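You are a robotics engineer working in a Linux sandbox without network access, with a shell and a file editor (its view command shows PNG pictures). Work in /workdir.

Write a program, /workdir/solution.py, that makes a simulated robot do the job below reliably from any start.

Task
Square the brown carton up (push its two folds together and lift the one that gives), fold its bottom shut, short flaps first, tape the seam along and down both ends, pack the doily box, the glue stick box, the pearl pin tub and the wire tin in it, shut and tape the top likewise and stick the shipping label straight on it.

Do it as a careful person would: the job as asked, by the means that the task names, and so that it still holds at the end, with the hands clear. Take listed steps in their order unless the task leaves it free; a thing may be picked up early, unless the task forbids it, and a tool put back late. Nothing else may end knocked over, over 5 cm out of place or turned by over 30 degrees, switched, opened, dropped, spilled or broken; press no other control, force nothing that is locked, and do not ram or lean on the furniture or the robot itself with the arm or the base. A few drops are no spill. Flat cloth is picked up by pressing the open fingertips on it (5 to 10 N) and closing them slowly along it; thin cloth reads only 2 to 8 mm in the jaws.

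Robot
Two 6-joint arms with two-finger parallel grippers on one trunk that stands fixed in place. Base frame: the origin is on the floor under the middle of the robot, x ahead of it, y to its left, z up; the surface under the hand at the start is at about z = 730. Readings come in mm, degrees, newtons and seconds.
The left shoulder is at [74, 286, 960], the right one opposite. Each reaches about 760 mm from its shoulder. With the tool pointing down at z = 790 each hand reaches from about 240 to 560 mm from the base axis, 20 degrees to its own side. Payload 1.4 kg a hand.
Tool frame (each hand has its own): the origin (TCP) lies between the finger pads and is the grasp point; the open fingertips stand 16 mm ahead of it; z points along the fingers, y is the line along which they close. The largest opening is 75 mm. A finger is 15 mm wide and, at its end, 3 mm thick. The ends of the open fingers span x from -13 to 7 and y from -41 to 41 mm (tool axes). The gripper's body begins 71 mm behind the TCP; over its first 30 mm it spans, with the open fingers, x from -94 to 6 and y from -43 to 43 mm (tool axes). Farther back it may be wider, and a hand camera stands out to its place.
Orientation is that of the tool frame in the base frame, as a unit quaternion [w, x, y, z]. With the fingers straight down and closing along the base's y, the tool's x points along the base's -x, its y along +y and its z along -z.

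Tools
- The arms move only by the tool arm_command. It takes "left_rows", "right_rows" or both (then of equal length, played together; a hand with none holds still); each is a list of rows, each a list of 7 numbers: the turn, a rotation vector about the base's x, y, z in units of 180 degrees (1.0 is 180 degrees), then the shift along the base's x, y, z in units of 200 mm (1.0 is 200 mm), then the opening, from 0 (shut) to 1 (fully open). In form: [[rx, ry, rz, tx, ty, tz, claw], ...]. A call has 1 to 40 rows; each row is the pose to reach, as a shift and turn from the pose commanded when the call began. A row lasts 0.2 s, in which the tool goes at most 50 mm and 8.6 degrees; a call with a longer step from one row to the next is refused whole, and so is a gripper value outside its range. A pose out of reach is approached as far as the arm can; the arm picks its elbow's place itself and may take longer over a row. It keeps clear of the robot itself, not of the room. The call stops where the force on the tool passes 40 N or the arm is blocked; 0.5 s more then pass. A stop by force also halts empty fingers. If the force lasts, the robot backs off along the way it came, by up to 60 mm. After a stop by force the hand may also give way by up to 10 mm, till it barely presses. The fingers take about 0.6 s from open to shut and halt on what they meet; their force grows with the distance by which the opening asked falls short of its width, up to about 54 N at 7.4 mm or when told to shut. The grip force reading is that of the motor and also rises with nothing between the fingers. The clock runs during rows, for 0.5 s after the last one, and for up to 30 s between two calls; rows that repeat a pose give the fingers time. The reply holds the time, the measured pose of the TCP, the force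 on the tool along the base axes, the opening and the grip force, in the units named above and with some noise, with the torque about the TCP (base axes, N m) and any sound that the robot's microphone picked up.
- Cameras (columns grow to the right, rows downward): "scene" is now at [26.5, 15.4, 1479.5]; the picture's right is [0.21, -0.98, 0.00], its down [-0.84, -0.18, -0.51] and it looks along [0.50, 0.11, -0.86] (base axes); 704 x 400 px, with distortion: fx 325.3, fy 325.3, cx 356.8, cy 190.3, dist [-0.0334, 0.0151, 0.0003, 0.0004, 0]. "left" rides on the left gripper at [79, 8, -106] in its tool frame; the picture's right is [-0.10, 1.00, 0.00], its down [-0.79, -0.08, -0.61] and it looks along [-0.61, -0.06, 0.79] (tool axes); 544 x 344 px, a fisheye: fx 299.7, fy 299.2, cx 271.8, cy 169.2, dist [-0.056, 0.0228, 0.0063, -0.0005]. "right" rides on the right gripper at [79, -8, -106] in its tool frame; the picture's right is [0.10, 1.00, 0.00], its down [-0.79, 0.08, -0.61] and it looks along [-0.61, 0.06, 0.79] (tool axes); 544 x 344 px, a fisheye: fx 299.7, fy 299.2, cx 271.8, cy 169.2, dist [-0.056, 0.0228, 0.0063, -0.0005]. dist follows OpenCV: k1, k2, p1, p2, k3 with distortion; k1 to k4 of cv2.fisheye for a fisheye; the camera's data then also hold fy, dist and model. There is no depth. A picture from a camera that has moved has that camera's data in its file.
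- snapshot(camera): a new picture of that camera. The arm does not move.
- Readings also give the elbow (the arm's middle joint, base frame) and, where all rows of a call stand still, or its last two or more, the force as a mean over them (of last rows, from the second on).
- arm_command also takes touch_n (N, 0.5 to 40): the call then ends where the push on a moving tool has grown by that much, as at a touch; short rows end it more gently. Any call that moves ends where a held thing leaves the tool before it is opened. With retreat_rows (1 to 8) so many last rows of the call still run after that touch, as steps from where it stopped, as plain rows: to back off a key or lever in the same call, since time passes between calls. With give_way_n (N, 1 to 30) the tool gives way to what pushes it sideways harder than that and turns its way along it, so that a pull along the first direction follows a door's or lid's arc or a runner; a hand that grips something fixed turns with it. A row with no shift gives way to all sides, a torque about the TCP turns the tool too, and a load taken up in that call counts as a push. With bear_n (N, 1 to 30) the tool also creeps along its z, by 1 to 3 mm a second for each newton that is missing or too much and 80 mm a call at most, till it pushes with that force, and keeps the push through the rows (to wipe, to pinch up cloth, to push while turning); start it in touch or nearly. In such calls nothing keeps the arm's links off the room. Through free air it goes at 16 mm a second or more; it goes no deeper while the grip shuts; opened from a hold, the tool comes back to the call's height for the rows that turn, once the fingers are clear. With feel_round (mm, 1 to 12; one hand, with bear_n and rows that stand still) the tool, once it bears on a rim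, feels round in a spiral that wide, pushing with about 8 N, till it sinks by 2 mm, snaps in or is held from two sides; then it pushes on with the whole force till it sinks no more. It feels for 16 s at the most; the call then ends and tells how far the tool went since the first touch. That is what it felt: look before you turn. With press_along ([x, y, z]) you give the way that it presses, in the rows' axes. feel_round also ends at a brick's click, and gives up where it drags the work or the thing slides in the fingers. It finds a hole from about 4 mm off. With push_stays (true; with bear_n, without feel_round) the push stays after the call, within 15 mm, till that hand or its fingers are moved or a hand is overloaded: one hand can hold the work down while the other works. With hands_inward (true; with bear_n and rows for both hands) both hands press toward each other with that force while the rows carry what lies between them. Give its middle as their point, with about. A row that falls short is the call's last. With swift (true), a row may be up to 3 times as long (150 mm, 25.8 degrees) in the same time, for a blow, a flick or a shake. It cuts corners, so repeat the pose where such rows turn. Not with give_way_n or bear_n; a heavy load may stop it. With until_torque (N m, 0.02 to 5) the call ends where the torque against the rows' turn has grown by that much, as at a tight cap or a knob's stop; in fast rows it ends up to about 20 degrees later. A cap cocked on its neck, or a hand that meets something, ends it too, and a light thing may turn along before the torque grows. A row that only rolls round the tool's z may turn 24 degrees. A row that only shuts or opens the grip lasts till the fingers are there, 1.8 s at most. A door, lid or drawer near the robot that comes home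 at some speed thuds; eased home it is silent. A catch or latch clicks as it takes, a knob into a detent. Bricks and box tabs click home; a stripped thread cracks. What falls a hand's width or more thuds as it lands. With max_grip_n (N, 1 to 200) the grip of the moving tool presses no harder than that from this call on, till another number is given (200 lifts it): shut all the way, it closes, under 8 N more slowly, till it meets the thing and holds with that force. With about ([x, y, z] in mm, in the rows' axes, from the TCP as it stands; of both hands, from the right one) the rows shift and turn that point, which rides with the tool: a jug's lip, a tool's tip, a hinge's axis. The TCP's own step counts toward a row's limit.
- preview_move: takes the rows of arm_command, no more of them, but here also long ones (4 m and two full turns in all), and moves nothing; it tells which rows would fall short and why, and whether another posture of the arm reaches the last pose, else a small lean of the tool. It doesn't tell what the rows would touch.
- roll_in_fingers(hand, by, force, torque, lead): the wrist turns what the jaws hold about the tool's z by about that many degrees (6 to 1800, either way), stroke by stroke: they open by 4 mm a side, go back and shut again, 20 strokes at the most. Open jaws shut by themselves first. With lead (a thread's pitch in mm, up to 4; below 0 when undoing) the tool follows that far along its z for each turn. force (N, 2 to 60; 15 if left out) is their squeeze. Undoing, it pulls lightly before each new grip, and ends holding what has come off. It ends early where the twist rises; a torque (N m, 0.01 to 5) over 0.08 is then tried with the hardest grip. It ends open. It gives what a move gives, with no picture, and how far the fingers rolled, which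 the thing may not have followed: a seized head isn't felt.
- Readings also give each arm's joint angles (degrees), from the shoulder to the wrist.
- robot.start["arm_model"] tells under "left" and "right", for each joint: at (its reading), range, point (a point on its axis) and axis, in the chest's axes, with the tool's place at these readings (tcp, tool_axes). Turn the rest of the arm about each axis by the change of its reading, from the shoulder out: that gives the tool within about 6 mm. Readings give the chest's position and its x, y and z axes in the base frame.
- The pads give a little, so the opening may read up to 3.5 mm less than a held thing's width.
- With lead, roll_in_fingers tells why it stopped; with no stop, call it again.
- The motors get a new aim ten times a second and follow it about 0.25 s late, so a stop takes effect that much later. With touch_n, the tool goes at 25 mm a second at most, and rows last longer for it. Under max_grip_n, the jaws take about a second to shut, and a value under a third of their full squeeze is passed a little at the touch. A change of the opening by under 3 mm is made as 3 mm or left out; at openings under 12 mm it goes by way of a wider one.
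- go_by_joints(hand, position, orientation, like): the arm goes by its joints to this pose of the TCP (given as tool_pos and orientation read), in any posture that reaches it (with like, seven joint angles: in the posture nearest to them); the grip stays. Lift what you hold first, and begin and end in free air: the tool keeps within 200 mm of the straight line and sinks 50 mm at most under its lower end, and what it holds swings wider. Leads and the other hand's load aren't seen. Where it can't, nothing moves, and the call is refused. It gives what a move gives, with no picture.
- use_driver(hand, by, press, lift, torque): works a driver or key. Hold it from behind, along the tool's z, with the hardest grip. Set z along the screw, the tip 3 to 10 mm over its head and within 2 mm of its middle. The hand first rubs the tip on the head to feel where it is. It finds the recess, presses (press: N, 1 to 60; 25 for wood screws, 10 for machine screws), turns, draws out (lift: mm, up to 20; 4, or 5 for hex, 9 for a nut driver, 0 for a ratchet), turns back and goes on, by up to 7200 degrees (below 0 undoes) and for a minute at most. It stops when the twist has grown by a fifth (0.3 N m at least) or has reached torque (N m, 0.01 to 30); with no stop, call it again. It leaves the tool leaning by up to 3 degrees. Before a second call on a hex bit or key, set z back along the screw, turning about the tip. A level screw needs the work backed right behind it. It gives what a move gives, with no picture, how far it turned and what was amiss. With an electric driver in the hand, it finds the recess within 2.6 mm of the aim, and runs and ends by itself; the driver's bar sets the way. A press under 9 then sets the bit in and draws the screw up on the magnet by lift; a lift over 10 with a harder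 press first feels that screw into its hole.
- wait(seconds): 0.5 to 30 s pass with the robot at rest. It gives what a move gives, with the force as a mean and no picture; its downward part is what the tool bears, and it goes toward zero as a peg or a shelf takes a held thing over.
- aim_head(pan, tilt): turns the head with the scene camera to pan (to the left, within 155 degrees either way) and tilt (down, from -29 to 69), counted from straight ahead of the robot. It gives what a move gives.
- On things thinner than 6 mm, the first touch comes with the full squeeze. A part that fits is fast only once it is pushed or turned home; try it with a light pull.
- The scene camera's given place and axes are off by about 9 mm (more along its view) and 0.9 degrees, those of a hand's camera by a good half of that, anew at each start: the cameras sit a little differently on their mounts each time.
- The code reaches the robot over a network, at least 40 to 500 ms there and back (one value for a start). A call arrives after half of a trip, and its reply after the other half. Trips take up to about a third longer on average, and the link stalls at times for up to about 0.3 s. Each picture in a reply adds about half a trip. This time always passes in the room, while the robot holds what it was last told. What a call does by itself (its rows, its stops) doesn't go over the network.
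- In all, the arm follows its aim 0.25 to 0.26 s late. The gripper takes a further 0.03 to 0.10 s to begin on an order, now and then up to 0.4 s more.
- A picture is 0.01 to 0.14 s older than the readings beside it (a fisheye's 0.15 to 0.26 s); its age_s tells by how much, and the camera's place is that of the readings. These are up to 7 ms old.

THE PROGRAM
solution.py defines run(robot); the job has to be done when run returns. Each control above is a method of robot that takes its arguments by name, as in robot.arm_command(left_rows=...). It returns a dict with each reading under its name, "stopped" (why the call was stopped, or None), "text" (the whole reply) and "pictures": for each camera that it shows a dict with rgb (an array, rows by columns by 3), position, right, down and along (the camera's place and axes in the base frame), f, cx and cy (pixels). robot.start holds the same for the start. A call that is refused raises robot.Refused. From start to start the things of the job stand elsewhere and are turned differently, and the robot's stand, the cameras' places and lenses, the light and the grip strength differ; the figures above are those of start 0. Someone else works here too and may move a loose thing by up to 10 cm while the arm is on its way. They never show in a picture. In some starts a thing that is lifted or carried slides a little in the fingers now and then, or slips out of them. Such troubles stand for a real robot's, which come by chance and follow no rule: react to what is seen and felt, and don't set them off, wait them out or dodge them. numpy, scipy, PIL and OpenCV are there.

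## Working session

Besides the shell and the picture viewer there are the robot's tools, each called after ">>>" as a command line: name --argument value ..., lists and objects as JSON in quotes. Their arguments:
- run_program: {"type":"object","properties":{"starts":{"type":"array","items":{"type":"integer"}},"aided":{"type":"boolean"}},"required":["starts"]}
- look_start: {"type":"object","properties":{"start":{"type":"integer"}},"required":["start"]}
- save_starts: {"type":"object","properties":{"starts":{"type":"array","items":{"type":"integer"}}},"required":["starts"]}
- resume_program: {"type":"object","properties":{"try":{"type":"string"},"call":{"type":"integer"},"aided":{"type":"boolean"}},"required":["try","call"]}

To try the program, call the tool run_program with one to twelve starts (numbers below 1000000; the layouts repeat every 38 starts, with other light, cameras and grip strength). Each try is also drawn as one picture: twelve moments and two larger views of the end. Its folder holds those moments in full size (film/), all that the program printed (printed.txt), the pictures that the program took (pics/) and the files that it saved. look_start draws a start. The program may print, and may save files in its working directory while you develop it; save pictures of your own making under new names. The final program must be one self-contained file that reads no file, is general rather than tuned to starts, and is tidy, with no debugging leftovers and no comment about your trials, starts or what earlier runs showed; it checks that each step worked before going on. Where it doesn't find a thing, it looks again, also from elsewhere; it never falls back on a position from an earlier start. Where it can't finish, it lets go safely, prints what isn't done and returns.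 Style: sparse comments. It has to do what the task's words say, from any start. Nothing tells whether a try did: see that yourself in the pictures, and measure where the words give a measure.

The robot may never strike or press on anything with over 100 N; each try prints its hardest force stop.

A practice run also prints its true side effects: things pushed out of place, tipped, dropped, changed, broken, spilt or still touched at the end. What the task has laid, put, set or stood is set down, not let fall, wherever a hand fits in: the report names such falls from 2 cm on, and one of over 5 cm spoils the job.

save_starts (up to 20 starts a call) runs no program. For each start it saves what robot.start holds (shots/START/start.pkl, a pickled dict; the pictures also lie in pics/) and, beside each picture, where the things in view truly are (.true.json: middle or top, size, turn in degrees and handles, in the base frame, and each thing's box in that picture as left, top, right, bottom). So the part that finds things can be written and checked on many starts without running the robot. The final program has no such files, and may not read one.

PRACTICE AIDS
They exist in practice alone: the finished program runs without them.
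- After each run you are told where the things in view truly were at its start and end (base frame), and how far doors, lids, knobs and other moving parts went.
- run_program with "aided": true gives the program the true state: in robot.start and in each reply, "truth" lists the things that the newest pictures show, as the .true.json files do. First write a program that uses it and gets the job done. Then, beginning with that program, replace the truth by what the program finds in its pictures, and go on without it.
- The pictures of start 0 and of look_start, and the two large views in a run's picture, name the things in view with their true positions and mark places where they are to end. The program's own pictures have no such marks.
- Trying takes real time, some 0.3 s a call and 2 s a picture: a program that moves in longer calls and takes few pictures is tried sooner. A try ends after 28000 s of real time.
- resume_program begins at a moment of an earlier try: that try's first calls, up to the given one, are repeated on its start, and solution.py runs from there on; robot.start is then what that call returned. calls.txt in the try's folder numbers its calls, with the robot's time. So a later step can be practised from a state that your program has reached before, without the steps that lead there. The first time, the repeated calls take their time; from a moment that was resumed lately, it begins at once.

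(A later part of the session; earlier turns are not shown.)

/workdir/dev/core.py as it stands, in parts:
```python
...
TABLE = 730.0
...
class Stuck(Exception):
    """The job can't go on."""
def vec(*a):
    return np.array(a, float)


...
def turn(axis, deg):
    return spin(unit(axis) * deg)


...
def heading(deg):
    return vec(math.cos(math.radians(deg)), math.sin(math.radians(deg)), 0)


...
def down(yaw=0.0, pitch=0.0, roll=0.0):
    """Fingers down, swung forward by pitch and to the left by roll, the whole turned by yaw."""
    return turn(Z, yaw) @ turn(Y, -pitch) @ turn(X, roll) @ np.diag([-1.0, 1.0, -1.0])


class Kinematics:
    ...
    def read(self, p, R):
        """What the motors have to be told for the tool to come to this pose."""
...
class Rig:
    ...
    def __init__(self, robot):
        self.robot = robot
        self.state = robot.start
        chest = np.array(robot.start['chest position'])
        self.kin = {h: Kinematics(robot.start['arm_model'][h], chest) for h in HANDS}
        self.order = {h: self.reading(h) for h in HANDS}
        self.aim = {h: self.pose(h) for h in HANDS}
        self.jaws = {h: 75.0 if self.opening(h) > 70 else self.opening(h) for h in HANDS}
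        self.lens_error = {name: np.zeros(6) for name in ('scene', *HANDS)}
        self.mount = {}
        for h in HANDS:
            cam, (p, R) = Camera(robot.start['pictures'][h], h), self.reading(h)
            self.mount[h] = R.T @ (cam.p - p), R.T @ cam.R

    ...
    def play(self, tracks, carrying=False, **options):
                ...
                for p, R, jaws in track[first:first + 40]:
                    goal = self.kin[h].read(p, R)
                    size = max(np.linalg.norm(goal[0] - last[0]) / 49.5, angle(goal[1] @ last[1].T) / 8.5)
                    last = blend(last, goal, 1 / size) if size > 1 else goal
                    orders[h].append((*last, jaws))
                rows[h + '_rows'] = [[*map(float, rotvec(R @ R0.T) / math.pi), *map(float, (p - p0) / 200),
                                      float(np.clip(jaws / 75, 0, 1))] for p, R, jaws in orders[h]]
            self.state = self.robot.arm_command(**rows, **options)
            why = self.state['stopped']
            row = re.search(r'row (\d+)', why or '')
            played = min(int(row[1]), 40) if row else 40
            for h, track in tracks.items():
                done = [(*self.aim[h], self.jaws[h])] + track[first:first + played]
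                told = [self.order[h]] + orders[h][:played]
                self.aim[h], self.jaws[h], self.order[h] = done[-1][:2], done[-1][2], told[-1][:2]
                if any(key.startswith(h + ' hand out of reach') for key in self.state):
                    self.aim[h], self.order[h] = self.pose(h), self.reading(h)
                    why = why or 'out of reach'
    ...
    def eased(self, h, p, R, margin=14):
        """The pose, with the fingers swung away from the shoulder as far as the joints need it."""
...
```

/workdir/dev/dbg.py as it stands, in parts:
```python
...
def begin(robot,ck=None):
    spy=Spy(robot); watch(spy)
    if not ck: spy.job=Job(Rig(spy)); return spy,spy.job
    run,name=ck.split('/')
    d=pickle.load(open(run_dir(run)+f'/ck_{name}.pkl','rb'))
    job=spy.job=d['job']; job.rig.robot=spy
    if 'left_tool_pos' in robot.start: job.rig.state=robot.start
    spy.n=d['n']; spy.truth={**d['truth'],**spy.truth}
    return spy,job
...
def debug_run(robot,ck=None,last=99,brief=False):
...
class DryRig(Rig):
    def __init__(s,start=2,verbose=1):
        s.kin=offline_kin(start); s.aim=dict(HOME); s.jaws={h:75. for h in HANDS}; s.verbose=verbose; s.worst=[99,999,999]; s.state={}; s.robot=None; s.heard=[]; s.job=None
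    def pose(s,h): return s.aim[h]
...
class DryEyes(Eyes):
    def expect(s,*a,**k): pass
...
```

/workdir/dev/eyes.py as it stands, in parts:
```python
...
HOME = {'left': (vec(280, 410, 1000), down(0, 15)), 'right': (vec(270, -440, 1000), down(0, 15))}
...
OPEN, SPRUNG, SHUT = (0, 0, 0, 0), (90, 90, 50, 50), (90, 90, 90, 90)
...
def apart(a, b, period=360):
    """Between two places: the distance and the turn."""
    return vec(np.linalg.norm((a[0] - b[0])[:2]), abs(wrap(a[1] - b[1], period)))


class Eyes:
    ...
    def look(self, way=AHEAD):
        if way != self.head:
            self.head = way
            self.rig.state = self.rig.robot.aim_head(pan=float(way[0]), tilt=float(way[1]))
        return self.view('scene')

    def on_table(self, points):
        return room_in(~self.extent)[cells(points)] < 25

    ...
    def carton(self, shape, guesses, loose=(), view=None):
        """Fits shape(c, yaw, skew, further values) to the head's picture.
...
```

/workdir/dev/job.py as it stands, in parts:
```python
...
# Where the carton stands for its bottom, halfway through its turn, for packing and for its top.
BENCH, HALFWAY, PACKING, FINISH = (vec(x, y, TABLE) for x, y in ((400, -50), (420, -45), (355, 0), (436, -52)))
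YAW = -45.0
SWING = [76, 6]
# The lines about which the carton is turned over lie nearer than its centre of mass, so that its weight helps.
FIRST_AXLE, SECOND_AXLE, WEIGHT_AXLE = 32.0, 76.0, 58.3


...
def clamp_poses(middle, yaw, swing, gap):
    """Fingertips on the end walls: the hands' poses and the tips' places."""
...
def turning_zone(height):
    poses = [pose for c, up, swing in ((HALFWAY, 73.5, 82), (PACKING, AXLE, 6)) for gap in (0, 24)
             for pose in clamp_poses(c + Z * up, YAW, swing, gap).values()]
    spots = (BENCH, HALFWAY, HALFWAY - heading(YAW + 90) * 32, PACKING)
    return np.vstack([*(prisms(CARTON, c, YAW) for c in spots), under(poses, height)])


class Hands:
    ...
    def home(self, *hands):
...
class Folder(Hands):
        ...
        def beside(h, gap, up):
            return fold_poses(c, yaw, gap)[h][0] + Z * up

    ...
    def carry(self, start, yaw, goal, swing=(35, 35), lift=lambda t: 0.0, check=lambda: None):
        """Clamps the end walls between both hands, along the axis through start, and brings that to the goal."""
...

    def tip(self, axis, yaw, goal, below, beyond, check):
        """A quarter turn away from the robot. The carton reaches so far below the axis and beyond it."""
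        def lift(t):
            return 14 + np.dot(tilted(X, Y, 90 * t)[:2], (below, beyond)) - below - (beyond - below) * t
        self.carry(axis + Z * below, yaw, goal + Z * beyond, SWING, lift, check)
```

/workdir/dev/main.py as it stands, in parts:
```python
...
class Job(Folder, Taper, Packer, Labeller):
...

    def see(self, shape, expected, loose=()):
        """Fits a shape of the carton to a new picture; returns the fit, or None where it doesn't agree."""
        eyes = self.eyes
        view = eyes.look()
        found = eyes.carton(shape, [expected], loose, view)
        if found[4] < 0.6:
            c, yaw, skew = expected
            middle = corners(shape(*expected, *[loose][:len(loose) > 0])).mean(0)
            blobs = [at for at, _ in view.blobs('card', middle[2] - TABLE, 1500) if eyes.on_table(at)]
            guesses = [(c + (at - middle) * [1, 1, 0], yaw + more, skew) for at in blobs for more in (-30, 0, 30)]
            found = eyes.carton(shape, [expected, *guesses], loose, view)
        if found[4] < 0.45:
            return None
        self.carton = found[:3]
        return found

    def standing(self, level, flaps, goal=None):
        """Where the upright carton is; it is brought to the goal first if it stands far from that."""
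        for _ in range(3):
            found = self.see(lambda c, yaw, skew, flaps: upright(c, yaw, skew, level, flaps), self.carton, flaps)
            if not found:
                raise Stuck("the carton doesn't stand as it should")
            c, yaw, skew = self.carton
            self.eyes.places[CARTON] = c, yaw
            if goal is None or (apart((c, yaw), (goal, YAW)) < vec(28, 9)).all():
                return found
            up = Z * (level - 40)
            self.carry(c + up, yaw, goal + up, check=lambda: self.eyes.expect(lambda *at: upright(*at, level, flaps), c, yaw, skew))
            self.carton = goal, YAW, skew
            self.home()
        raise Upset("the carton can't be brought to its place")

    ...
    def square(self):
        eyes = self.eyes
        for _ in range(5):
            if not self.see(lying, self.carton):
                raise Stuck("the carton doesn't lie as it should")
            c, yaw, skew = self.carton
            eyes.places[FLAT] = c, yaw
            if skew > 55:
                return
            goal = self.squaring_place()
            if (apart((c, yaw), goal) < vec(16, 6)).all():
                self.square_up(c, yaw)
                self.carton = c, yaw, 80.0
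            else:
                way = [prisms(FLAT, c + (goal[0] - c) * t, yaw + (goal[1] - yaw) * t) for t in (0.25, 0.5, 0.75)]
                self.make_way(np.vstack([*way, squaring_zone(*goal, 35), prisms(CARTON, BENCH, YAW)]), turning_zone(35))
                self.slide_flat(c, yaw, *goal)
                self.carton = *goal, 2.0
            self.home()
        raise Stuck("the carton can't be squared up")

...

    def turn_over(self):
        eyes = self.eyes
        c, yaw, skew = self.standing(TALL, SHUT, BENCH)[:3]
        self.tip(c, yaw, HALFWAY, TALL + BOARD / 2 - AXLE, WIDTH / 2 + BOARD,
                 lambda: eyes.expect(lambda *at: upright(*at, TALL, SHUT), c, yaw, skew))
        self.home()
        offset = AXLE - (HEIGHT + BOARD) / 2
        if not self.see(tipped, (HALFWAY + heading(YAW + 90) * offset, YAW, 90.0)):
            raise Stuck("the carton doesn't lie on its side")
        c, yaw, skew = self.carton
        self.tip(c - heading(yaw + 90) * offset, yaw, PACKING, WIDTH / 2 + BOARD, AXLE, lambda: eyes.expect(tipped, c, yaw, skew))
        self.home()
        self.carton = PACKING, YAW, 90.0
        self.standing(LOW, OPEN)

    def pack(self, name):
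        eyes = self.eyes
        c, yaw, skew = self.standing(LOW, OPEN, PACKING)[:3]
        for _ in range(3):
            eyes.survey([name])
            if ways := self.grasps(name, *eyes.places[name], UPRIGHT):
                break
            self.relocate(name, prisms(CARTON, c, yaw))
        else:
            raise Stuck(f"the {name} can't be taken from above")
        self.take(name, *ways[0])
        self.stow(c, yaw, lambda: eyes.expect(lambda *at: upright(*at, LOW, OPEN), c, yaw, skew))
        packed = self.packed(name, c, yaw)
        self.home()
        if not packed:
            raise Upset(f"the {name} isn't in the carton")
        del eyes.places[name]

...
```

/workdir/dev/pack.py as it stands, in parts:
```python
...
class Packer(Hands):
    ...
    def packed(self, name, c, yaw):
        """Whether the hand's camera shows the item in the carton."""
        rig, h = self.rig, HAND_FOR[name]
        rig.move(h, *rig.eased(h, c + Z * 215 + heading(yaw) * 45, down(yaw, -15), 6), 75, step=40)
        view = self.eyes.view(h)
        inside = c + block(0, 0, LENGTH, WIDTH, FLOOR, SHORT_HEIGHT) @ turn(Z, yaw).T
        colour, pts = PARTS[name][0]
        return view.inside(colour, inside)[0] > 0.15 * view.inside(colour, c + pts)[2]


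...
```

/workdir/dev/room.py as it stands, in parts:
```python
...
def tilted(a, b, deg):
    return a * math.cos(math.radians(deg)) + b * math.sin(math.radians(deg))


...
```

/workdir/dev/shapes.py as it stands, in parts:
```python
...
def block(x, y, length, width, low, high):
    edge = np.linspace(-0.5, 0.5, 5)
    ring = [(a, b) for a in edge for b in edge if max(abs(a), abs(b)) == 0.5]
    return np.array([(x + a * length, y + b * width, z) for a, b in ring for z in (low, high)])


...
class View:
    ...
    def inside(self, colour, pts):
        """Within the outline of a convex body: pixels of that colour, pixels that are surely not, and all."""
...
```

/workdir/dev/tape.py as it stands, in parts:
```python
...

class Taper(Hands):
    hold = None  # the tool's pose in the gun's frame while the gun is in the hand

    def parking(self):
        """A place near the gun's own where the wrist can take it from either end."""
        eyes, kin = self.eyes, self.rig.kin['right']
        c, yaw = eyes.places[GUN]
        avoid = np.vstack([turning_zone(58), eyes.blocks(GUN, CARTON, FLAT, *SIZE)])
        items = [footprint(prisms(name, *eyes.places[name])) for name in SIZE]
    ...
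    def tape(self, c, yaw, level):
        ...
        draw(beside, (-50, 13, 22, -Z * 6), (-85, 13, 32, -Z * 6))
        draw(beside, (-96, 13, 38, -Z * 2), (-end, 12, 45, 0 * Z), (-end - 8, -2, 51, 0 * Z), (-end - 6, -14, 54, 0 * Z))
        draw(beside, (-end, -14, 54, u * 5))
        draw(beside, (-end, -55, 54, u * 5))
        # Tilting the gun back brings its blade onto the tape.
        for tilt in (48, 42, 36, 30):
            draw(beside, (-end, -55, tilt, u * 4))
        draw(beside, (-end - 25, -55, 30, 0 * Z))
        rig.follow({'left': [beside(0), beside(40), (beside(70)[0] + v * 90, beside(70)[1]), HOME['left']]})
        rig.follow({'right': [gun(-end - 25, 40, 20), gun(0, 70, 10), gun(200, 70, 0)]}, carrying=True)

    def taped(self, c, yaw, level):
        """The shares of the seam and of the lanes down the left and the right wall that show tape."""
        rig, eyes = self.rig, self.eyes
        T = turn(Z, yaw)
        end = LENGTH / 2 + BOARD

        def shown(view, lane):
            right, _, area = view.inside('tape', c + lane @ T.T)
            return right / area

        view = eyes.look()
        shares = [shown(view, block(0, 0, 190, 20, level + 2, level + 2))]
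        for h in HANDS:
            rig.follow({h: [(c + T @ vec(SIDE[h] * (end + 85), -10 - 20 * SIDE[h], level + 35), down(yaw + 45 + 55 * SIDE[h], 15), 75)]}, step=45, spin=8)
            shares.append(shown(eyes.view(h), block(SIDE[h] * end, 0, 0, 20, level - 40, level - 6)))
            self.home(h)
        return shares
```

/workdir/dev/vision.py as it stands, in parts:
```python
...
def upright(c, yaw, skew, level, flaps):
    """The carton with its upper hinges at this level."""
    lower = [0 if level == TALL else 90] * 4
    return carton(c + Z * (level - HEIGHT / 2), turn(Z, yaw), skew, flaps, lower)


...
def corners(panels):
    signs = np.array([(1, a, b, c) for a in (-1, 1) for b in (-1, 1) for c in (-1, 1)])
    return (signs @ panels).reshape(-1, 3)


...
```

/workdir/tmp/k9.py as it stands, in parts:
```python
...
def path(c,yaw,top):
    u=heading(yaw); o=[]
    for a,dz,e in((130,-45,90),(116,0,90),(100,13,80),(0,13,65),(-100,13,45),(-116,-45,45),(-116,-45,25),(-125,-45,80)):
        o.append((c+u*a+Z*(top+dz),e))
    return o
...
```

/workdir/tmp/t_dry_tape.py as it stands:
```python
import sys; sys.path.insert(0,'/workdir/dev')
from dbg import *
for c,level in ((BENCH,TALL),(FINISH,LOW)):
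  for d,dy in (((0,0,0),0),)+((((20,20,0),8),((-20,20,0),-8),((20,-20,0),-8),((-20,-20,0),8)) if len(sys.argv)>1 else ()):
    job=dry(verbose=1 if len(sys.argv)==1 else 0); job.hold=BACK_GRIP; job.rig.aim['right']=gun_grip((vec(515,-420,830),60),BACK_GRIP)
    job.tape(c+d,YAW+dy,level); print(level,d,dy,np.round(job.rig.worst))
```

```bash
cd /workdir; sed -n '/== 3/,/== 6/p' runs/083_start2/log.txt | cut -c1-200; sed -n '/== 3/,/== 4/p' runs/082_start2/log.txt | grep -v '^  #' | cut -c1-200
```

```text
== 3 folding the bottom shut call 98 t0 | c[339, -77, 846] y-45 t90 lw=78
@99 carton [402.6 -44. ] -44.8 skew 75.2 [-2.2  1.  -0.5  0. ] agree 0.76 err [ 3.  -5.6] 0.2 -2.3 | c[339, -77, 846] y-45 t90 lw=78 0.1s
  #100 shut:206<shut_flaps:128  L [ 332.4   43.3 1002.4] F[ 0.9 -1.5  2. ] o70.9 R [ 520.  -160.1 1015.1] F[-1.8 -1.2 -0.4] o70.5   
@101 expect [1.9 0.2 0. ] c[339, -77, 846] y-45 t90 lw=78
  #102 arrive:80<shut:208  L [330.1  44.8 935.1] F[0.6 0.  2.2] o70.9 R [ 518.9 -158.5  943.2] F[3.6 0.  0.9] o70.5   
  #103 shut:209<shut_flaps:128 {'max_grip_n': 200} L [328.5  45.  933.8] F[-0.3  0.7  0.2] o2.5   
  #104 fold:190<shut:210  L [326.2  47.1 934.8] F[-3.9  5.5  2.3] o2.7 R [ 479.2 -121.5  944. ] F[ 4.5 -2.4  5.1] o70.1   
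  ~ fold right False 28 -1 [-2.2  2.  -0.1] [ 4.5 -2.4  5.1]
  #105 fold:190<shut:210  L [326.   48.2 934.7] F[-2.   1.2  6.7] o2.7 R [ 471.9 -114.2  936.6] F[ 4.1 -0.5  5.9] o70.3   
  ~ fold right False 45 2 [-2.4  3.1 -0.1] [ 4.1 -0.5  5.9]
  #106 fold:190<shut:210  L [326.1  49.  934.4] F[-0.9  1.6  3.4] o2.7 R [ 464.  -107.   884.3] F[0. 0. 5.] o70.5   
  ~ fold right False 110 6 [-2.3  3.9 -0.5] [0. 0. 5.]
  #107 shut:211<shut_flaps:128 {'max_grip_n': 200} R [ 468.2 -106.4  864.2] F[-1.2  0.   4. ] o16.0   
  #108 shut:212<shut_flaps:128 {'seconds': 1.5} L [329.6  45.8 934.5] F[-0.6  0.4  2.8] o2.7 R [ 467.9 -105.9  863.6] F[-0.1  0.1  3. ] o16.3   
  #109 shut:213<shut_flaps:128  R [ 477.7 -118.9  991.1] F[-3.3 -0.9 -1. ] o70.1   
  #110 arrive:80<shut:214  R [ 393.5 -131.   932.4] F[-0.1  0.8  0.2] o70.1   
  #111 shut:215<shut_flaps:128 {'max_grip_n': 200} R [ 395.2 -130.8  931.6] F[-0.9 -0.5 -0.2] o2.7   
  #112 shut:216<shut_flaps:128 {'max_grip_n': 200} L [329.6  46.1 932.8] F[ 0.9 -1.7  0.2] o39.5   
  #113 shut:217<shut_flaps:128  L [328.8  44.3 985.1] F[ 0.6 -0.9  0.6] o39.5   
  #114 arrive:80<shut:224  L [339.1 101.8 939.5] F[ 0.6 -0.1  1.6] o60.4   
  #115 fold:190<shut:225  L [366.5  73.  932.9] F[-4.7  4.6  0.8] o60.4 R [ 392.5 -130.6  931.1] F[ 2.2 -2.9  1.6] o2.7   
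  ~ fold left False 28 4 [-2.7  0.1 -0.4] [-4.7  4.6  0.8]
  #116 fold:190<shut:225  L [377.4  61.9 928.2] F[-4.8  5.   1.8] o60.4 R [ 393.4 -131.1  930.9] F[ 0.3 -2.7 -0.4] o2.7   
  ~ fold left False 45 10 [-1.8 -0.4 -0.6] [-4.8  5.   1.8]
  #117 fold:190<shut:225  L [393.   46.7 905.5] F[-1.7  1.6  5.5] o60.4 R [ 394.6 -133.1  931.2] F[ 2.5 -1.   1.6] o2.5   
  ~ fold left False 92 22 [-0.6 -2.4 -0.3] [-1.7  1.6  5.5]
  #118 shut:226<shut_flaps:128 {'max_grip_n': 200} R [ 395.5 -131.4  931.6] F[-1.7 -0.5  0.2] o39.5   
  #119 shut:227<shut_flaps:128  R [ 397.5 -131.   990.5] F[ 1.2  0.7 -1. ] o39.5   
  #120 shut:236<shut_flaps:128  R [ 306.2 -162.7  993.1] F[0.6 0.  0.8] o72.0   
  #121 arrive:80<shut:237  R [252.8 -93.8 926.7] F[2.  0.2 0.6] o72.0   
  #122 fold:190<shut:238  L [392.8  42.5 904.7] F[2.3 6.8 3.2] o61.0 R [292.  -57.2 925.2] F[-5.5 -5.8  3.6] o71.8   
  ~ fold right True 28 -1 [-0.4 -4.1 -0.3] [-5.5 -5.8  3.6]
  #123 fold:190<shut:238  L [393.3  43.  904.5] F[2.2 4.8 4.3] o61.2 R [300.  -49.4 915.8] F[-5.  -5.1  4.3] o72.0   
  ~ fold right True 45 -1 [ 0.1 -3.6 -0.5] [-5.  -5.1  4.3]
  #124 fold:190<shut:238  L [400.4  49.6 902.8] F[1.4 3.  1.9] o61.2 R [313.4 -34.6 882.7] F[-5.  -5.3 12.5] o72.6   
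  ~ fold right True 90 5 [ 7.4  2.9 -2.4] [-5.  -5.3 12.5]
  #125 shut:239<shut_flaps:128  R [316.9 -32.9 875.8] F[-6.7 -7.2 17.3] o72.6   
  ~ far 14.357469999148265
  #126 shut:248<shut_flaps:128  L [437.5  98.2 948.4] F[-1.1  1.   0.1] o0.0   
  #127 fold:190<shut:251  L [393.1  56.3 941.7] F[4.8 3.7 1.7] o0.0 R [318.3 -30.4 880.9] F[-4.5 -5.3 13.4] o72.6   
  ~ fold left True 28 -9 [-0.8  0.4  1.8] [4.8 3.7 1.7]
  #128 fold:190<shut:251  L [388.7  52.3 933.9] F[2.  1.4 5.9] o0.0 R [318.5 -31.1 880.7] F[-4.5 -4.3 12.4] o72.6   
  ~ fold left True 45 -12 [-0.6 -0.3  1.6] [2.  1.4 5.9]
  #129 fold:190<shut:251  L [380.2  44.7 898.9] F[-1.9  1.5 13.7] o0.0 R [317.4 -32.1 879.9] F[-1.  -0.5 12.7] o73.0   
  ~ fold left True 90 -10 [-1.7 -1.3  0.8] [-1.9  1.5 13.7]
  #130 shut:252<shut_flaps:128 {'seconds': 2} L [380.1  44.7 898.8] F[-2.3  1.7 12.9] o0.0 R [317.4 -32.1 880. ] F[-0.4 -0.1 11. ] o73.0   
  #131 shut:253<shut_flaps:128  L [ 423.1   81.5 1018.5] F[-4.1  1.8 -2.4] o0.0 R [271.2 -77.4 998.8] F[-0.5  0.9 -0.6] o72.0   
  #132 home:77<shut_flaps:129  L [ 271.6  400.4 1000.1] F[-0.3 -0.8 -1.2] o0.0 R [ 274.9 -439.6  995.9] F[ 1.7 -1.1  0.9] o72.0   
@133 carton [410.2 -42.5] -45.0 skew 84.6 [90.  90.  51.2 61.5] agree 0.79 err [ 2.  -5.7] -1.0 -2.7 | c[356, -86, 846] y-44 t90 bbf=50 btf=4 fbf=52 ftf=-2 lbf=89 lw=87 rbf=92 0.1s
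== 4 getting the tape gun ready call 133 t215 | c[356, -86, 846] y-44 t90 bbf=50 btf=4 fbf=52 ftf=-2 lbf=89 lw=87 rbf=92
@134 locate tape gun worth 0.87 [ 495.1 -405.6   14.5] err [-1.9 -5.6] -1.5 0.3s
@134 parking (array([ 515.8, -422.6,  730. ]), 56) 0.2s
@135 locate doily box worth 0.98 [499.8 187.7 116.4] err [ 3.8 -6.3] 0.4 0.0s
@135 locate glue stick box worth 0.92 [350.2 242.2 143.4] err [ 4.2 -4.8] -0.6 0.0s
@135 locate pearl pin tub worth 0.88 [ 630.6 -150.6    0. ] err [ 0.6 -8.6] 0.0 0.0s
@135 locate wire tin worth 0.86 [ 789.7 -325.5    0. ] err [  1.7 -10.5] 0.0 0.0s
  #136 take_gun:43<turn_gun:138  R [ 444.9 -437.8  813.3] F[-1.3 -0.5  1.8] o72.0   
  #137 view:35<confirm:102 {'seconds': 0.5} L [ 271.7  400.4 1000.1] F[-1.5  0.4 -1. ] o0.0 R [ 444.8 -437.8  813.3] F[-0.7  0.8 -0.6] o72.0   
@138 confirm tape gun  err [ 2.2 -6. ] -1.5
  #139 take_gun:46<turn_gun:138 {'touch_n': 15} R [ 449.5 -434.2  755.6] F[-1.   0.   0.7] o54.1   
  #140 take_gun:50<turn_gun:138 {'max_grip_n': 200} R [ 449.4 -434.4  755.7] F[0.4 0.  0.2] o21.9   
  #141 take_gun:58<turn_gun:138  R [ 453.8 -435.9  823. ] F[ 0.8 -0.9 -6.1] o21.9   
  #142 lay_gun:63<turn_gun:139  R [ 504.2 -480.3  822.4] F[-3.9  2.6 -4.8] o21.9   
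  #143 lay_gun:64<turn_gun:139  R [ 504.6 -481.3  775.9] F[-0.4 -1.  -4. ] o21.9   
  #144 lay_gun:66<turn_gun:139 {'touch_n': 15} R [ 501.8 -479.6  755.6] F[ 0.9 -1.8  1.2] o21.9   
  #145 let_go:74<lay_gun:67  R [ 501.2 -479.6  754.1] F[-1.8 -0.5  7.6] o21.9   
  #146 let_go:75<lay_gun:67 {'max_grip_n': 200} R [ 502.6 -480.5  751.9] F[-0.9  0.9  1.1] o54.7   
  #147 let_go:76<lay_gun:67  R [ 501.8 -479.   840.2] F[ 0.8 -0.9 -2.2] o54.7   
  #148 home:77<turn_gun:140  R [ 278.2 -440.3  993.7] F[ 2.6 -2.3  1.6] o54.7   
== 5 taping the bottom call 148 t239 | c[356, -86, 846] y-44 t90 bbf=50 btf=4 fbf=52 ftf=-2 lbf=89 lw=87 rbf=92
@149 carton [410.2 -42.5] -45.0 skew 84.6 [90.  90.  50.8 72. ] agree 0.78 err [ 2.  -5.7] -1.0 -2.7 | c[356, -86, 846] y-44 t90 bbf=50 btf=4 fbf=52 ftf=-2 lbf=89 lw=87 rbf=92 0.1s
@150 locate tape gun worth 0.85 [ 515.6 -423.7   55.2] err [-1.4 -4.7] -0.8 0.4s
  #151 take_gun:43<tape_seam:150  R [ 505.9 -475.5  813.8] F[ 0.9  0.1 -0.1] o69.7   
  #152 view:35<confirm:102 {'seconds': 0.5} L [ 271.8  400.5 1000.2] F[ 0.4 -0.7 -0.3] o0.0 R [ 505.5 -475.1  813.6] F[ 0.3 -0.2  0.2] o69.7   
@153 confirm tape gun  err [-1.4 -6.1] -0.3
  #154 take_gun:46<tape_seam:150 {'touch_n': 15} R [ 503.6 -476.6  758.8] F[ 0.1 -0.2  0.3] o54.7   
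  #155 take_gun:50<tape_seam:150 {'max_grip_n': 200} R [ 503.8 -476.7  758.6] F[0.  0.8 0.4] o21.9   
  #156 take_gun:58<tape_seam:150  R [ 508.6 -477.5  825.8] F[ 0.3  0.4 -4.6] o21.9   
  #157 tape:103<tape_seam:151  R [ 508.7 -476.8  895.2] F[ 2.9 -1.6 -5.4] o21.9   
  #158 tape:104<tape_seam:151  L [ 364.8   16.8 1034.4] F[ 0.3 -0.1  0.3] o56.0   
@159 expect [ 0.8 -0.6  0.8] c[356, -86, 846] y-44 t90 bbf=50 btf=4 fbf=52 ftf=-2 lbf=89 lw=87 rbf=92
  #160 tape:106<tape_seam:151  L [364.8  19.2 964.5] F[ 1.4 -2.1  0.3] o56.0   
  #161 tape:107<tape_seam:151  L [357.6  26.2 898.4] F[-0.9 -0.1 14.5] o55.5   
  #162 bear:61<tape:108 {'seconds': 0.5} L [357.5  26.2 898.3] F[-0.4  0.5 14.1] o55.5 R [ 508.3 -476.6  895.3] F[ 1.3 -0.3 -4.1] o21.9   
  #163 bear:65<tape:108  L [358.   26.5 898.1] F[-3.4  2.7 16.9] o55.5   
  #164 bear:61<tape:108 {'seconds': 0.5} L [357.9  26.6 898. ] F[-2.3  2.  15.8] o55.5 R [ 508.3 -476.6  895.4] F[ 1.  -1.7 -4.6] o21.9   
  #165 bear:65<tape:108  L [358.   26.6 898. ] F[-2.1  2.4 16.7] o55.5   
  #166 bear:61<tape:108 {'seconds': 0.5} L [358.   26.6 898. ] F[-2.   1.1 17.1] o55.7 R [ 508.3 -476.6  895.4] F[ 2.1 -1.2 -3.8] o21.9   
  #167 bear:65<tape:108  L [357.5  25.9 897.9] F[-2.8  3.2 20.5] o55.7   
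  #168 bear:61<tape:108 {'seconds': 0.5} L [357.8  26.2 897.9] F[-3.2  2.9 18.7] o55.7 R [ 508.3 -476.6  895.4] F[ 1.7 -0.9 -4. ] o21.9   
  #169 tape:109<tape_seam:151  R [ 561.5 -190.2 1027.8] F[-0.3 -0.9 -2.3] o21.9   
  #170 draw:100<tape:110  L [359.3  25.  898.9] F[-7.3  5.5 17.2] o55.7 R [ 534.4 -161.4 1025.7] F[ 4.9 -6.3 -4.5] o21.9   
  #171 HEARD rip draw:100<tape:111
  #171 draw:100<tape:111  L [358.1  26.4 897.8] F[-0.8  1.4 18.1] o55.7 R [ 477.9 -106.4 1111.5] F[ 3.8  1.1 -2.4] o21.9   
  #172 HEARD rip, rip, rip draw:100<tape:112
  #172 draw:100<tape:112  L [358.3  26.4 897.8] F[-2.2  0.5 18.2] o55.7 R [ 423.3  -45.1 1106.7] F[ 0.1 -1.3  1.8] o21.9   
  #173 tape:114<tape_seam:151  L [415.1  54.5 950.2] F[-1.5  0.7  1.2] o0.0   
  #174 tape:115<tape_seam:151  L [413.6  61.2 902.3] F[ 2.7  1.6 18.1] o0.0   
  #175 bear:61<tape:116 {'seconds': 0.5} L [413.4  61.1 902.3] F[ 0.9 -0.1 17.8] o0.0 R [ 422.7  -44.9 1106.9] F[-0.2 -0.9  2.7] o21.9   
  #176 HEARD rip, rip, rip draw:100<tape:117
  #176 draw:100<tape:117  L [413.1  60.9 902.3] F[ 1.7  0.  16.5] o0.0 R [ 296.9   77.1 1090. ] F[ 1.4 -2.1  4.8] o21.9   
  ? #177 draw:100<tape:118 margin 28 gap 3 plate 111
  #177 draw:100<tape:118  L [413.1  60.9 902.3] F[ 1.5  0.1 17.4] o0.0 R [ 224.3  149.1 1022.5] F[ 0.6 -2.6 -2.2] o21.9   
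  ? #178 draw:100<tape:119 margin 24 gap 6 plate 114
  #178 HEARD rip draw:100<tape:119
  #178 draw:100<tape:119  L [410.5  60.4 902.1] F[ 4.6 -2.4 19. ] o0.0 R [ 229.4  142.5 1020.8] F[-5.9  4.8 -3.6] o21.9   
  #179 HEARD rip draw:100<tape:120
  #179 draw:100<tape:120  L [410.5  60.5 901.9] F[ 3.9 -1.9 18. ] o0.0 R [229.2 142.5 982.8] F[-4.3  3.6 -1.8] o21.9   
  #180 draw:100<tape:123  L [410.9  60.2 902.1] F[ 3.3 -1.3 18. ] o0.0 R [239.5 131.8 996.8] F[-3.3  5.5 -5. ] o21.9   
  #181 HEARD snap draw:100<tape:123
  #181 draw:100<tape:123  L [410.9  60.1 902. ] F[ 2.7 -2.2 16. ] o0.0 R [ 251.   120.6 1007.3] F[-3.9  6.1 -4.2] o21.9   
  #182 draw:100<tape:123  L [410.9  60.1 902. ] F[ 3.6 -1.7 17. ] o0.0 R [ 263.7  108.8 1020.2] F[-4.   7.3 -4.2] o21.9   
  #183 draw:100<tape:123  L [411.   60.1 902. ] F[ 3.3 -1.5 16.4] o0.0 R [ 278.2   98.4 1032.6] F[-5.9  6.3 -0.7] o21.9   
  #184 draw:100<tape:124  L [412.1  59.3 902.6] F[ 1.1  0.3 15.8] o0.0 R [ 256.1  105.1 1114. ] F[ -3.4  -6.3 -11.6] o21.9   {'the left forearm leant on something, up to 5 N': ''}
  #185 tape:125<tape_seam:151  L [416.   54.5 943. ] F[ 1.3  0.5 -2.3] o0.0   {'the left forearm leant on something, up to 6 N': ''}
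  #186 tape:126<tape_seam:151  R [ 573.4 -200.9 1160.5] F[-4.7  0.4 -6.8] o21.9   {'the left forearm leant on something, up to 6 N': ''}
  #187 home:77<tape_seam:152  L [271.8 403.2 998.1] F[1.4 0.5 1.5] o0.0   
  #188 park_gun:144<tape_seam:153  R [ 508.1 -474.9  956.3] F[-3.6  2.9 -5.9] o21.9   
  #189 lay_gun:63<park_gun:145  R [ 511.5 -475.9  827.4] F[ 0.7 -0.3 -3.1] o21.9   
  #190 lay_gun:64<park_gun:145  R [ 510.6 -477.3  778.5] F[ 0.4  0.2 -3.6] o21.9   
  #191 lay_gun:66<park_gun:145 {'touch_n': 15} R [ 506.  -472.2  759.8] F[ 0.9 -1.   0.2] o21.9   
  #192 let_go:74<lay_gun:67  R [ 505.6 -472.7  757.5] F[-3.4  1.3  6.3] o21.9   
  #193 let_go:75<lay_gun:67 {'max_grip_n': 200} R [ 507.1 -473.   753.6] F[ 0.6 -0.9  1.1] o54.7   
  #194 let_go:76<lay_gun:67  R [ 506.5 -472.7  840.8] F[ 0.1 -0.4 -1.2] o54.7   
  #195 home:77<tape_seam:154  R [ 275.1 -442.   992.9] F[ 1.7 -0.4  1.6] o54.7   
@196 carton [410.1 -44.8] -43.9 skew 85.6 [90. 90. 90. 89.] agree 0.79 err [ 2.8 -6. ] 0.1 -1.7 | c[355, -88, 846] y-44 t90 bbf=90 btf=-2 fbf=90 lbf=90 lw=87 rbf=92 0.1s
  #198 taped:141<tape_seam:155  L [281.8 106.9 927.5] F[-1.9  1.7 -0.3] o74.9   
  #199 view:35<taped:142 {'seconds': 0.5} L [281.8 106.9 927.5] F[-1.2  1.3 -0.1] o74.9 R [ 274.9 -442.1  992.9] F[ 0.3 -0.1  0.7] o54.7   
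  #201 home:77<taped:143  L [ 273.1  403.2 1000.8] F[-2.  -2.1 -1.7] o74.9   
  #202 taped:141<tape_seam:155  R [ 528.2 -188.4  921.9] F[-4.8 -1.  -1.3] o72.8   
  #203 view:35<taped:142 {'seconds': 0.5} L [ 273.5  403.8 1000.6] F[-2.  -0.7 -0.9] o74.9 R [ 528.3 -188.4  921.8] F[-3.5 -0.5 -0.2] o72.8   
  #205 home:77<taped:143  R [ 280.3 -438.4  995.6] F[ 1.6 -0.5  0.9] o72.8   
@205 taped [1.0, 1.0, 0.97] 0.2s
== 6 turning the carton over call 205 t360 | c[355, -88, 846] y-44 t90 bbf=90 btf=-2 fbf=90 lbf=90 lw=87 rbf=92
== 3 folding the bottom shut call 98 t0 | c[339, -77, 846] y-45 t90 lw=78
@99 carton [402.8 -43.9] -44.4 skew 75.3 [-2.   1.5 -2.   0.5] agree 0.76 err [ 3.2 -5.5] 0.6 -2.2 | c[339, -77, 846] y-45 t90 lw=78 0.1s
@101 expect [ 1.9 -0.2 -0.4] c[339, -77, 846] y-45 t90 lw=78
  ~ fold right False 28 -1 [-2.2  2.4 -0. ] [ 4.7 -2.   6.1]
  ~ fold right False 45 2 [-2.3  3.1 -0.1] [ 5.2 -0.2  6.2]
  ~ fold right False 110 7 [-1.9  4.7 -0.4] [0.2 0.3 5. ]
  ~ fold left False 28 3 [-2.5  1.2 -0.3] [-4.9  4.4  1.6]
  ~ fold left False 45 9 [-1.2  0.8 -0.5] [-6.2  5.   1.3]
  ~ fold left False 92 22 [ 0.2 -1.5 -0.1] [-0.7  1.8  6. ]
  ~ fold right True 28 -2 [-1.  -4.  -0.8] [-6.8 -6.2  1.3]
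  ~ fold right True 45 -2 [-0.5 -3.5 -0.8] [-5.  -6.4  2.3]
  ~ fold right True 90 4 [ 7.2  3.3 -2.3] [-3.7 -6.8 13.1]
  ~ fold left True 28 -29 [-0.3 -0.4  2. ] [ 0.2 -0.2  0.7]
  ~ fold left True 45 -23 [-0.  -1.2  1.7] [-1.8  0.4 -0.2]
  ~ fold left True 90 -14 [-1.4 -2.5  0.5] [0.2 0.4 5.6]
@133 carton [416.9 -42. ] -47.2 skew 86.4 [90.  48.5 65.  77.2] agree 0.71 err [ 7.  -4.4] -1.2 -0.9 | c[356, -85, 846] y-46 t90 bbf=14 fbf=53 ftf=2 lbf=89 lw=87 rbf=92 0.2s
== 4 getting the tape gun ready call 133 t215 | c[356, -85, 846] y-46 t90 bbf=14 fbf=53 ftf=2 lbf=89 lw=87 rbf=92
```

```bash
cd /workdir/dev; python - <<'E'
import re
def sub(f,a,b,n=1):
    s=open(f).read(); assert s.count(a)>=1,(f,a); open(f,'w').write(s.replace(a,b) if n==0 else s.replace(a,b,n))
sub('job.py','((400, -50), (420, -45), (355, 0), (436, -52))','((405, -56), (420, -45), (355, 0), (436, -52))')
sub('job.py','''SWING = [76, 6]
# The lines about which the carton is turned over lie nearer than its centre of mass, so that its weight helps.
FIRST_AXLE, SECOND_AXLE, WEIGHT_AXLE = 32.0, 76.0, 58.3
''','''SWING = 70, 6
# Each quarter turn's axis lies nearer than the centre of mass, so that the weight helps:
# how much nearer than the walls' middle, its height before and after, and its place after.
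QUARTERS = (32, 105, 105.5, HALFWAY), (29, 73.5, 76, PACKING)
''')
sub('job.py','''    poses = [pose for c, up, swing in ((HALFWAY, 73.5, 82), (PACKING, AXLE, 6)) for gap in (0, 24)
             for pose in clamp_poses(c + Z * up, YAW, swing, gap).values()]
    spots = (BENCH, HALFWAY, HALFWAY - heading(YAW + 90) * 32, PACKING)
''','''    v = heading(YAW + 90)
    poses = [pose for c, up, swing in ((HALFWAY - v * 18, 73.5, SWING[0]), (PACKING, 76, SWING[1])) for gap in (0, 24)
             for pose in clamp_poses(c + Z * up, YAW, swing, gap).values()]
    spots = (BENCH, HALFWAY + v * 25, HALFWAY - v * 25, PACKING)
''')
sub('job.py','''    def tip(self, axis, yaw, goal, below, beyond, check):
        """A quarter turn away from the robot. The carton reaches so far below the axis and beyond it."""
        def lift(t):
            return 14 + np.dot(tilted(X, Y, 90 * t)[:2], (below, beyond)) - below - (beyond - below) * t
        self.carry(axis + Z * below, yaw, goal + Z * beyond, SWING, lift, check)''','''    def tip(self, c, yaw, quarter, check):
        """A quarter turn away from the robot."""
        nearer, before, after, goal = quarter

        def lift(t):
            return 14 + np.dot(tilted(X, Y, 90 * t)[:2], (before, after)) - before - (after - before) * t

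        self.carry(c - heading(yaw + 90) * nearer + Z * before, yaw, goal + Z * after, SWING, lift, check)''')
s=open('main.py').read()
a=s.index('    def see(self'); b=s.index('    def standing(')
s=s[:a]+'''    def fitted(self, shape, view, loose=()):
        """A shape of the carton fitted to the picture, near its last place or else wherever there is card."""
        eyes = self.eyes
        found = eyes.carton(shape, [self.carton], loose, view)
        if found[4] < 0.6:
            c, yaw, skew = self.carton
            middle = corners(shape(*self.carton, *[loose][:len(loose) > 0])).mean(0)
            blobs = [at for at, _ in view.blobs('card', middle[2] - TABLE, 1500) if eyes.on_table(at)]
            guesses = [(c + (at - middle) * [1, 1, 0], yaw + more, skew) for at in blobs for more in (-30, 0, 30)]
            found = eyes.carton(shape, [self.carton, *guesses], loose, view)
        return found

    def see(self, shape, loose=()):
        """Looks whether the carton has this shape, and keeps its place if so."""
        found = self.fitted(shape, self.eyes.look(), loose)
        if found[4] < 0.45:
            return None
        self.carton = found[:3]
        return found

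'''+s[b:]
s=s.replace("self.see(lambda c, yaw, skew, flaps: upright(c, yaw, skew, level, flaps), self.carton, flaps)","self.see(lambda c, yaw, skew, flaps: upright(c, yaw, skew, level, flaps), flaps)").replace("self.see(lying, self.carton)","self.see(lying)")
s=s.replace("< vec(28, 9)).all():","< (vec(15, 6) if goal is FINISH else vec(26, 9))).all():")
a=s.index('    def turn_over(self'); b=s.index('    def pack(')
s=s[:a]+'''    def turn_over(self):
        eyes = self.eyes

        def on_end(*at):
            return upright(*at, TALL, SHUT)

        for _ in range(8):
            view = eyes.look()
            (c, yaw, skew, _, agreement), shape = max(((self.fitted(shape, view), shape) for shape in (on_end, tipped)),
                                                      key=lambda fit: fit[0][4])
            if agreement < 0.45:
                raise Stuck("the carton doesn't stand as it should")
            self.carton = c, yaw, skew
            if shape is on_end and tape_share(view, c, yaw, seam_lane(TALL)) < 0.5:
                return
            if shape is on_end and (apart((c, yaw), (BENCH, YAW)) > vec(26, 9)).any():
                self.standing(TALL, SHUT, BENCH)
                continue
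            quarter = QUARTERS[shape is tipped]
            self.tip(c, yaw, quarter, lambda: eyes.expect(shape, c, yaw, skew))
            self.home()
            self.carton = quarter[3], YAW, 90.0
        raise Stuck("the carton can't be turned over")

'''+s[b:]
open('main.py','w').write(s)
sub('tape.py','''class Taper(Hands):''','''def seam_lane(level):
    return block(0, 0, 190, 20, level + 2, level + 2)


def tape_share(view, c, yaw, lane):
    right, _, area = view.inside('tape', c + lane @ turn(Z, yaw).T)
    return right / area


class Taper(Hands):''')
sub('tape.py','''
        def shown(view, lane):
            right, _, area = view.inside('tape', c + lane @ T.T)
            return right / area

        view = eyes.look()
        shares = [shown(view, block(0, 0, 190, 20, level + 2, level + 2))]
''','''        shares = [tape_share(eyes.look(), c, yaw, seam_lane(level))]
''')
sub('tape.py',"shares.append(shown(eyes.view(h), block(","shares.append(tape_share(eyes.view(h), c, yaw, block(")
sub('tape.py',"(beside(70)[0] + v * 90, beside(70)[1]), HOME['left']]})","rig.eased('left', beside(70)[0] + v * 70 - u * 20, beside(70)[1]), HOME['left']]})")
sub('pack.py',"rig.eased(h, c + Z * 215 + heading(yaw) * 45, down(yaw, -15), 6)","rig.eased(h, c + Z * 215 - heading(yaw) * 40, down(yaw), 6)")
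sub('core.py',"        self.state = robot.start\n","        self.state = robot.start\n        self.heard = ''\n")
sub('core.py',"            why = self.state['stopped']\n","            self.heard += str(self.state.get('heard', ''))\n            why = self.state['stopped']\n")
sub('dbg.py',"s.heard=[]","s.heard=''")
sub('dbg.py',"job=spy.job=d['job']; job.rig.robot=spy","job=spy.job=d['job']; job.rig.robot=spy; job.rig.heard=''")
E
cd /workdir; python tmp/t_dry_tape.py; cat > solution.py <<'E'
import sys; sys.path.insert(0,'/workdir/dev')
from dbg import *
def run(robot): debug_run(robot,'083/6')
E
```

```text
   tape:112<<module>:6 {'r': 7} gap 538 plate 238
   tape:123<<module>:6 {'l': 28} gap 19 plate 75
   draw:109<tape:127 {'r': 29, 'l': 36} gap 5 plate 111
   draw:109<tape:128 {'r': 30, 'l': 36} gap 24 plate 111
161.5 (0, 0, 0) 0 [ 7.  5. 70.]
   tape:112<<module>:6 {'r': 7} gap 538 plate 238
   tape:123<<module>:6 {'l': 35} gap 20 plate 106
   draw:109<tape:127 {'r': 34, 'l': 39} gap 20 plate 42
   draw:109<tape:129 {'r': 34, 'l': 39} gap 41 plate 13
92.75 (0, 0, 0) 0 [ 7. 20. 13.]
```

>>> resume_program --try "083_start2" --call 205 --aided true

```text
start 2: the program ran to its end; ended at 548 s after 80 calls; force stops 0; side effects: none; picture: runs/085_start2/film.png
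truly, at the start (base frame, mm): brown carton middle [386.0, 0.0, 732.0], turned -88.0 degrees; doily box middle [496.0, 194.0, 746.0], turned -64.0 degrees; brown carton inside top [347.0, -1.0, 803.0], turned -88.0 degrees; glue stick box middle [346.0, 247.0, 741.0], turned -36.0 degrees; pearl pin tub middle [630.0, -142.0, 747.0], turned 127.0 degrees; wire tin middle [788.0, -315.0, 743.0], turned 159.0 degrees; shipping label middle [539.0, 330.0, 805.0], turned -91.0 degrees; doily ruffle middle [202.0, 558.0, 769.0], turned -16.0 degrees; doily ruffle middle [285.0, 574.0, 769.0], turned 31.0 degrees; doily ruffle middle [186.0, 643.0, 769.0], turned -157.0 degrees; doily ruffle middle [268.0, 659.0, 769.0], turned -110.0 degrees; ribbon bow middle [390.0, 595.0, 762.0], turned 101.0 degrees; teal tape gun middle [497.0, -400.0, 759.0], turned 16.0 degrees; pick board middle [277.0, 617.0, 743.0], turned -79.0 degrees; doily ruffle middle [351.0, 675.0, 769.0], turned -63.0 degrees; brown carton right bottom flap middle [315.0, -173.0, 734.0], turned to -0.0 degrees (shut 90.0, open 0.0)
truly, at the end (base frame, mm): brown carton middle [373.0, 31.0, 875.0], turned -43.0 degrees; doily box middle [496.0, 194.0, 746.0], turned -64.0 degrees; brown carton inside top [400.0, 59.0, 804.0], turned -43.0 degrees; glue stick box middle [346.0, 247.0, 741.0], turned -36.0 degrees; pearl pin tub middle [630.0, -142.0, 747.0], turned 127.0 degrees; wire tin middle [788.0, -315.0, 743.0], turned 159.0 degrees; shipping label middle [539.0, 330.0, 805.0], turned -91.0 degrees; doily ruffle middle [202.0, 558.0, 769.0], turned -16.0 degrees; doily ruffle middle [285.0, 574.0, 769.0], turned 31.0 degrees; ribbon bow middle [390.0, 595.0, 762.0], turned 101.0 degrees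; doily ruffle middle [186.0, 643.0, 769.0], turned -157.0 degrees; doily ruffle middle [268.0, 659.0, 769.0], turned -110.0 degrees; pick board middle [277.0, 617.0, 743.0], turned -79.0 degrees; teal tape gun middle [519.0, -416.0, 759.0], turned 57.0 degrees; doily ruffle middle [351.0, 675.0, 769.0], turned -63.0 degrees; brown carton left wall middle [301.0, 98.0, 803.0], turned to 87.2 degrees (shut 90.0, open 0.0)
truly, parts that move: brown carton right bottom flap turns from 90 (shut) to 0 (open) degrees: -0 at the start, -0 to 92.3 on the way, 91.1 at the end; brown carton left bottom flap turns from 90 (shut) to 0 (open) degrees: 90 at the start, 89.7 to 90 on the way, 89.7 at the end; brown carton back bottom flap turns from 90 (shut) to 0 (open) degrees: 90.3 at the start, 89.6 to 90.3 on the way, 89.6 at the end; brown carton back wall turns from 90 (shut) to 0 (open) degrees: 92.7 at the start, 92.7 to 92.8 on the way, 92.8 at the end; brown carton left wall turns from 90 (shut) to 0 (open) degrees: 87.3 at the start, 87.2 to 87.3 on the way, 87.2 at the end; brown carton front bottom flap turns from 90 (shut) to 0 (open) degrees: 90.3 at the start, 89.9 to 90.3 on the way, 89.9 at the end; brown carton back top flap turns from 90 (shut) to 0 (open) degrees: -2.7 at the start, -2.7 to 8.1 on the way, 1 at the end; brown carton left top flap turns from 90 (shut) to 0 (open) degrees: 0 at the start, -0.4 to 0 on the way, -0.4 at the end
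== 6 turning the carton over call 205 t0 | c[355, -88, 846] y-44 t90 bbf=90 btf=-2 fbf=90 lbf=90 lw=87 rbf=92
!! #285 Stuck the carton can't be turned over turn_over:183<attempt:14
STUCK in 6 turning the carton over c[373, 31, 875] y-43 t180 bbf=90 fbf=90 lbf=90 lw=87 rbf=91
```

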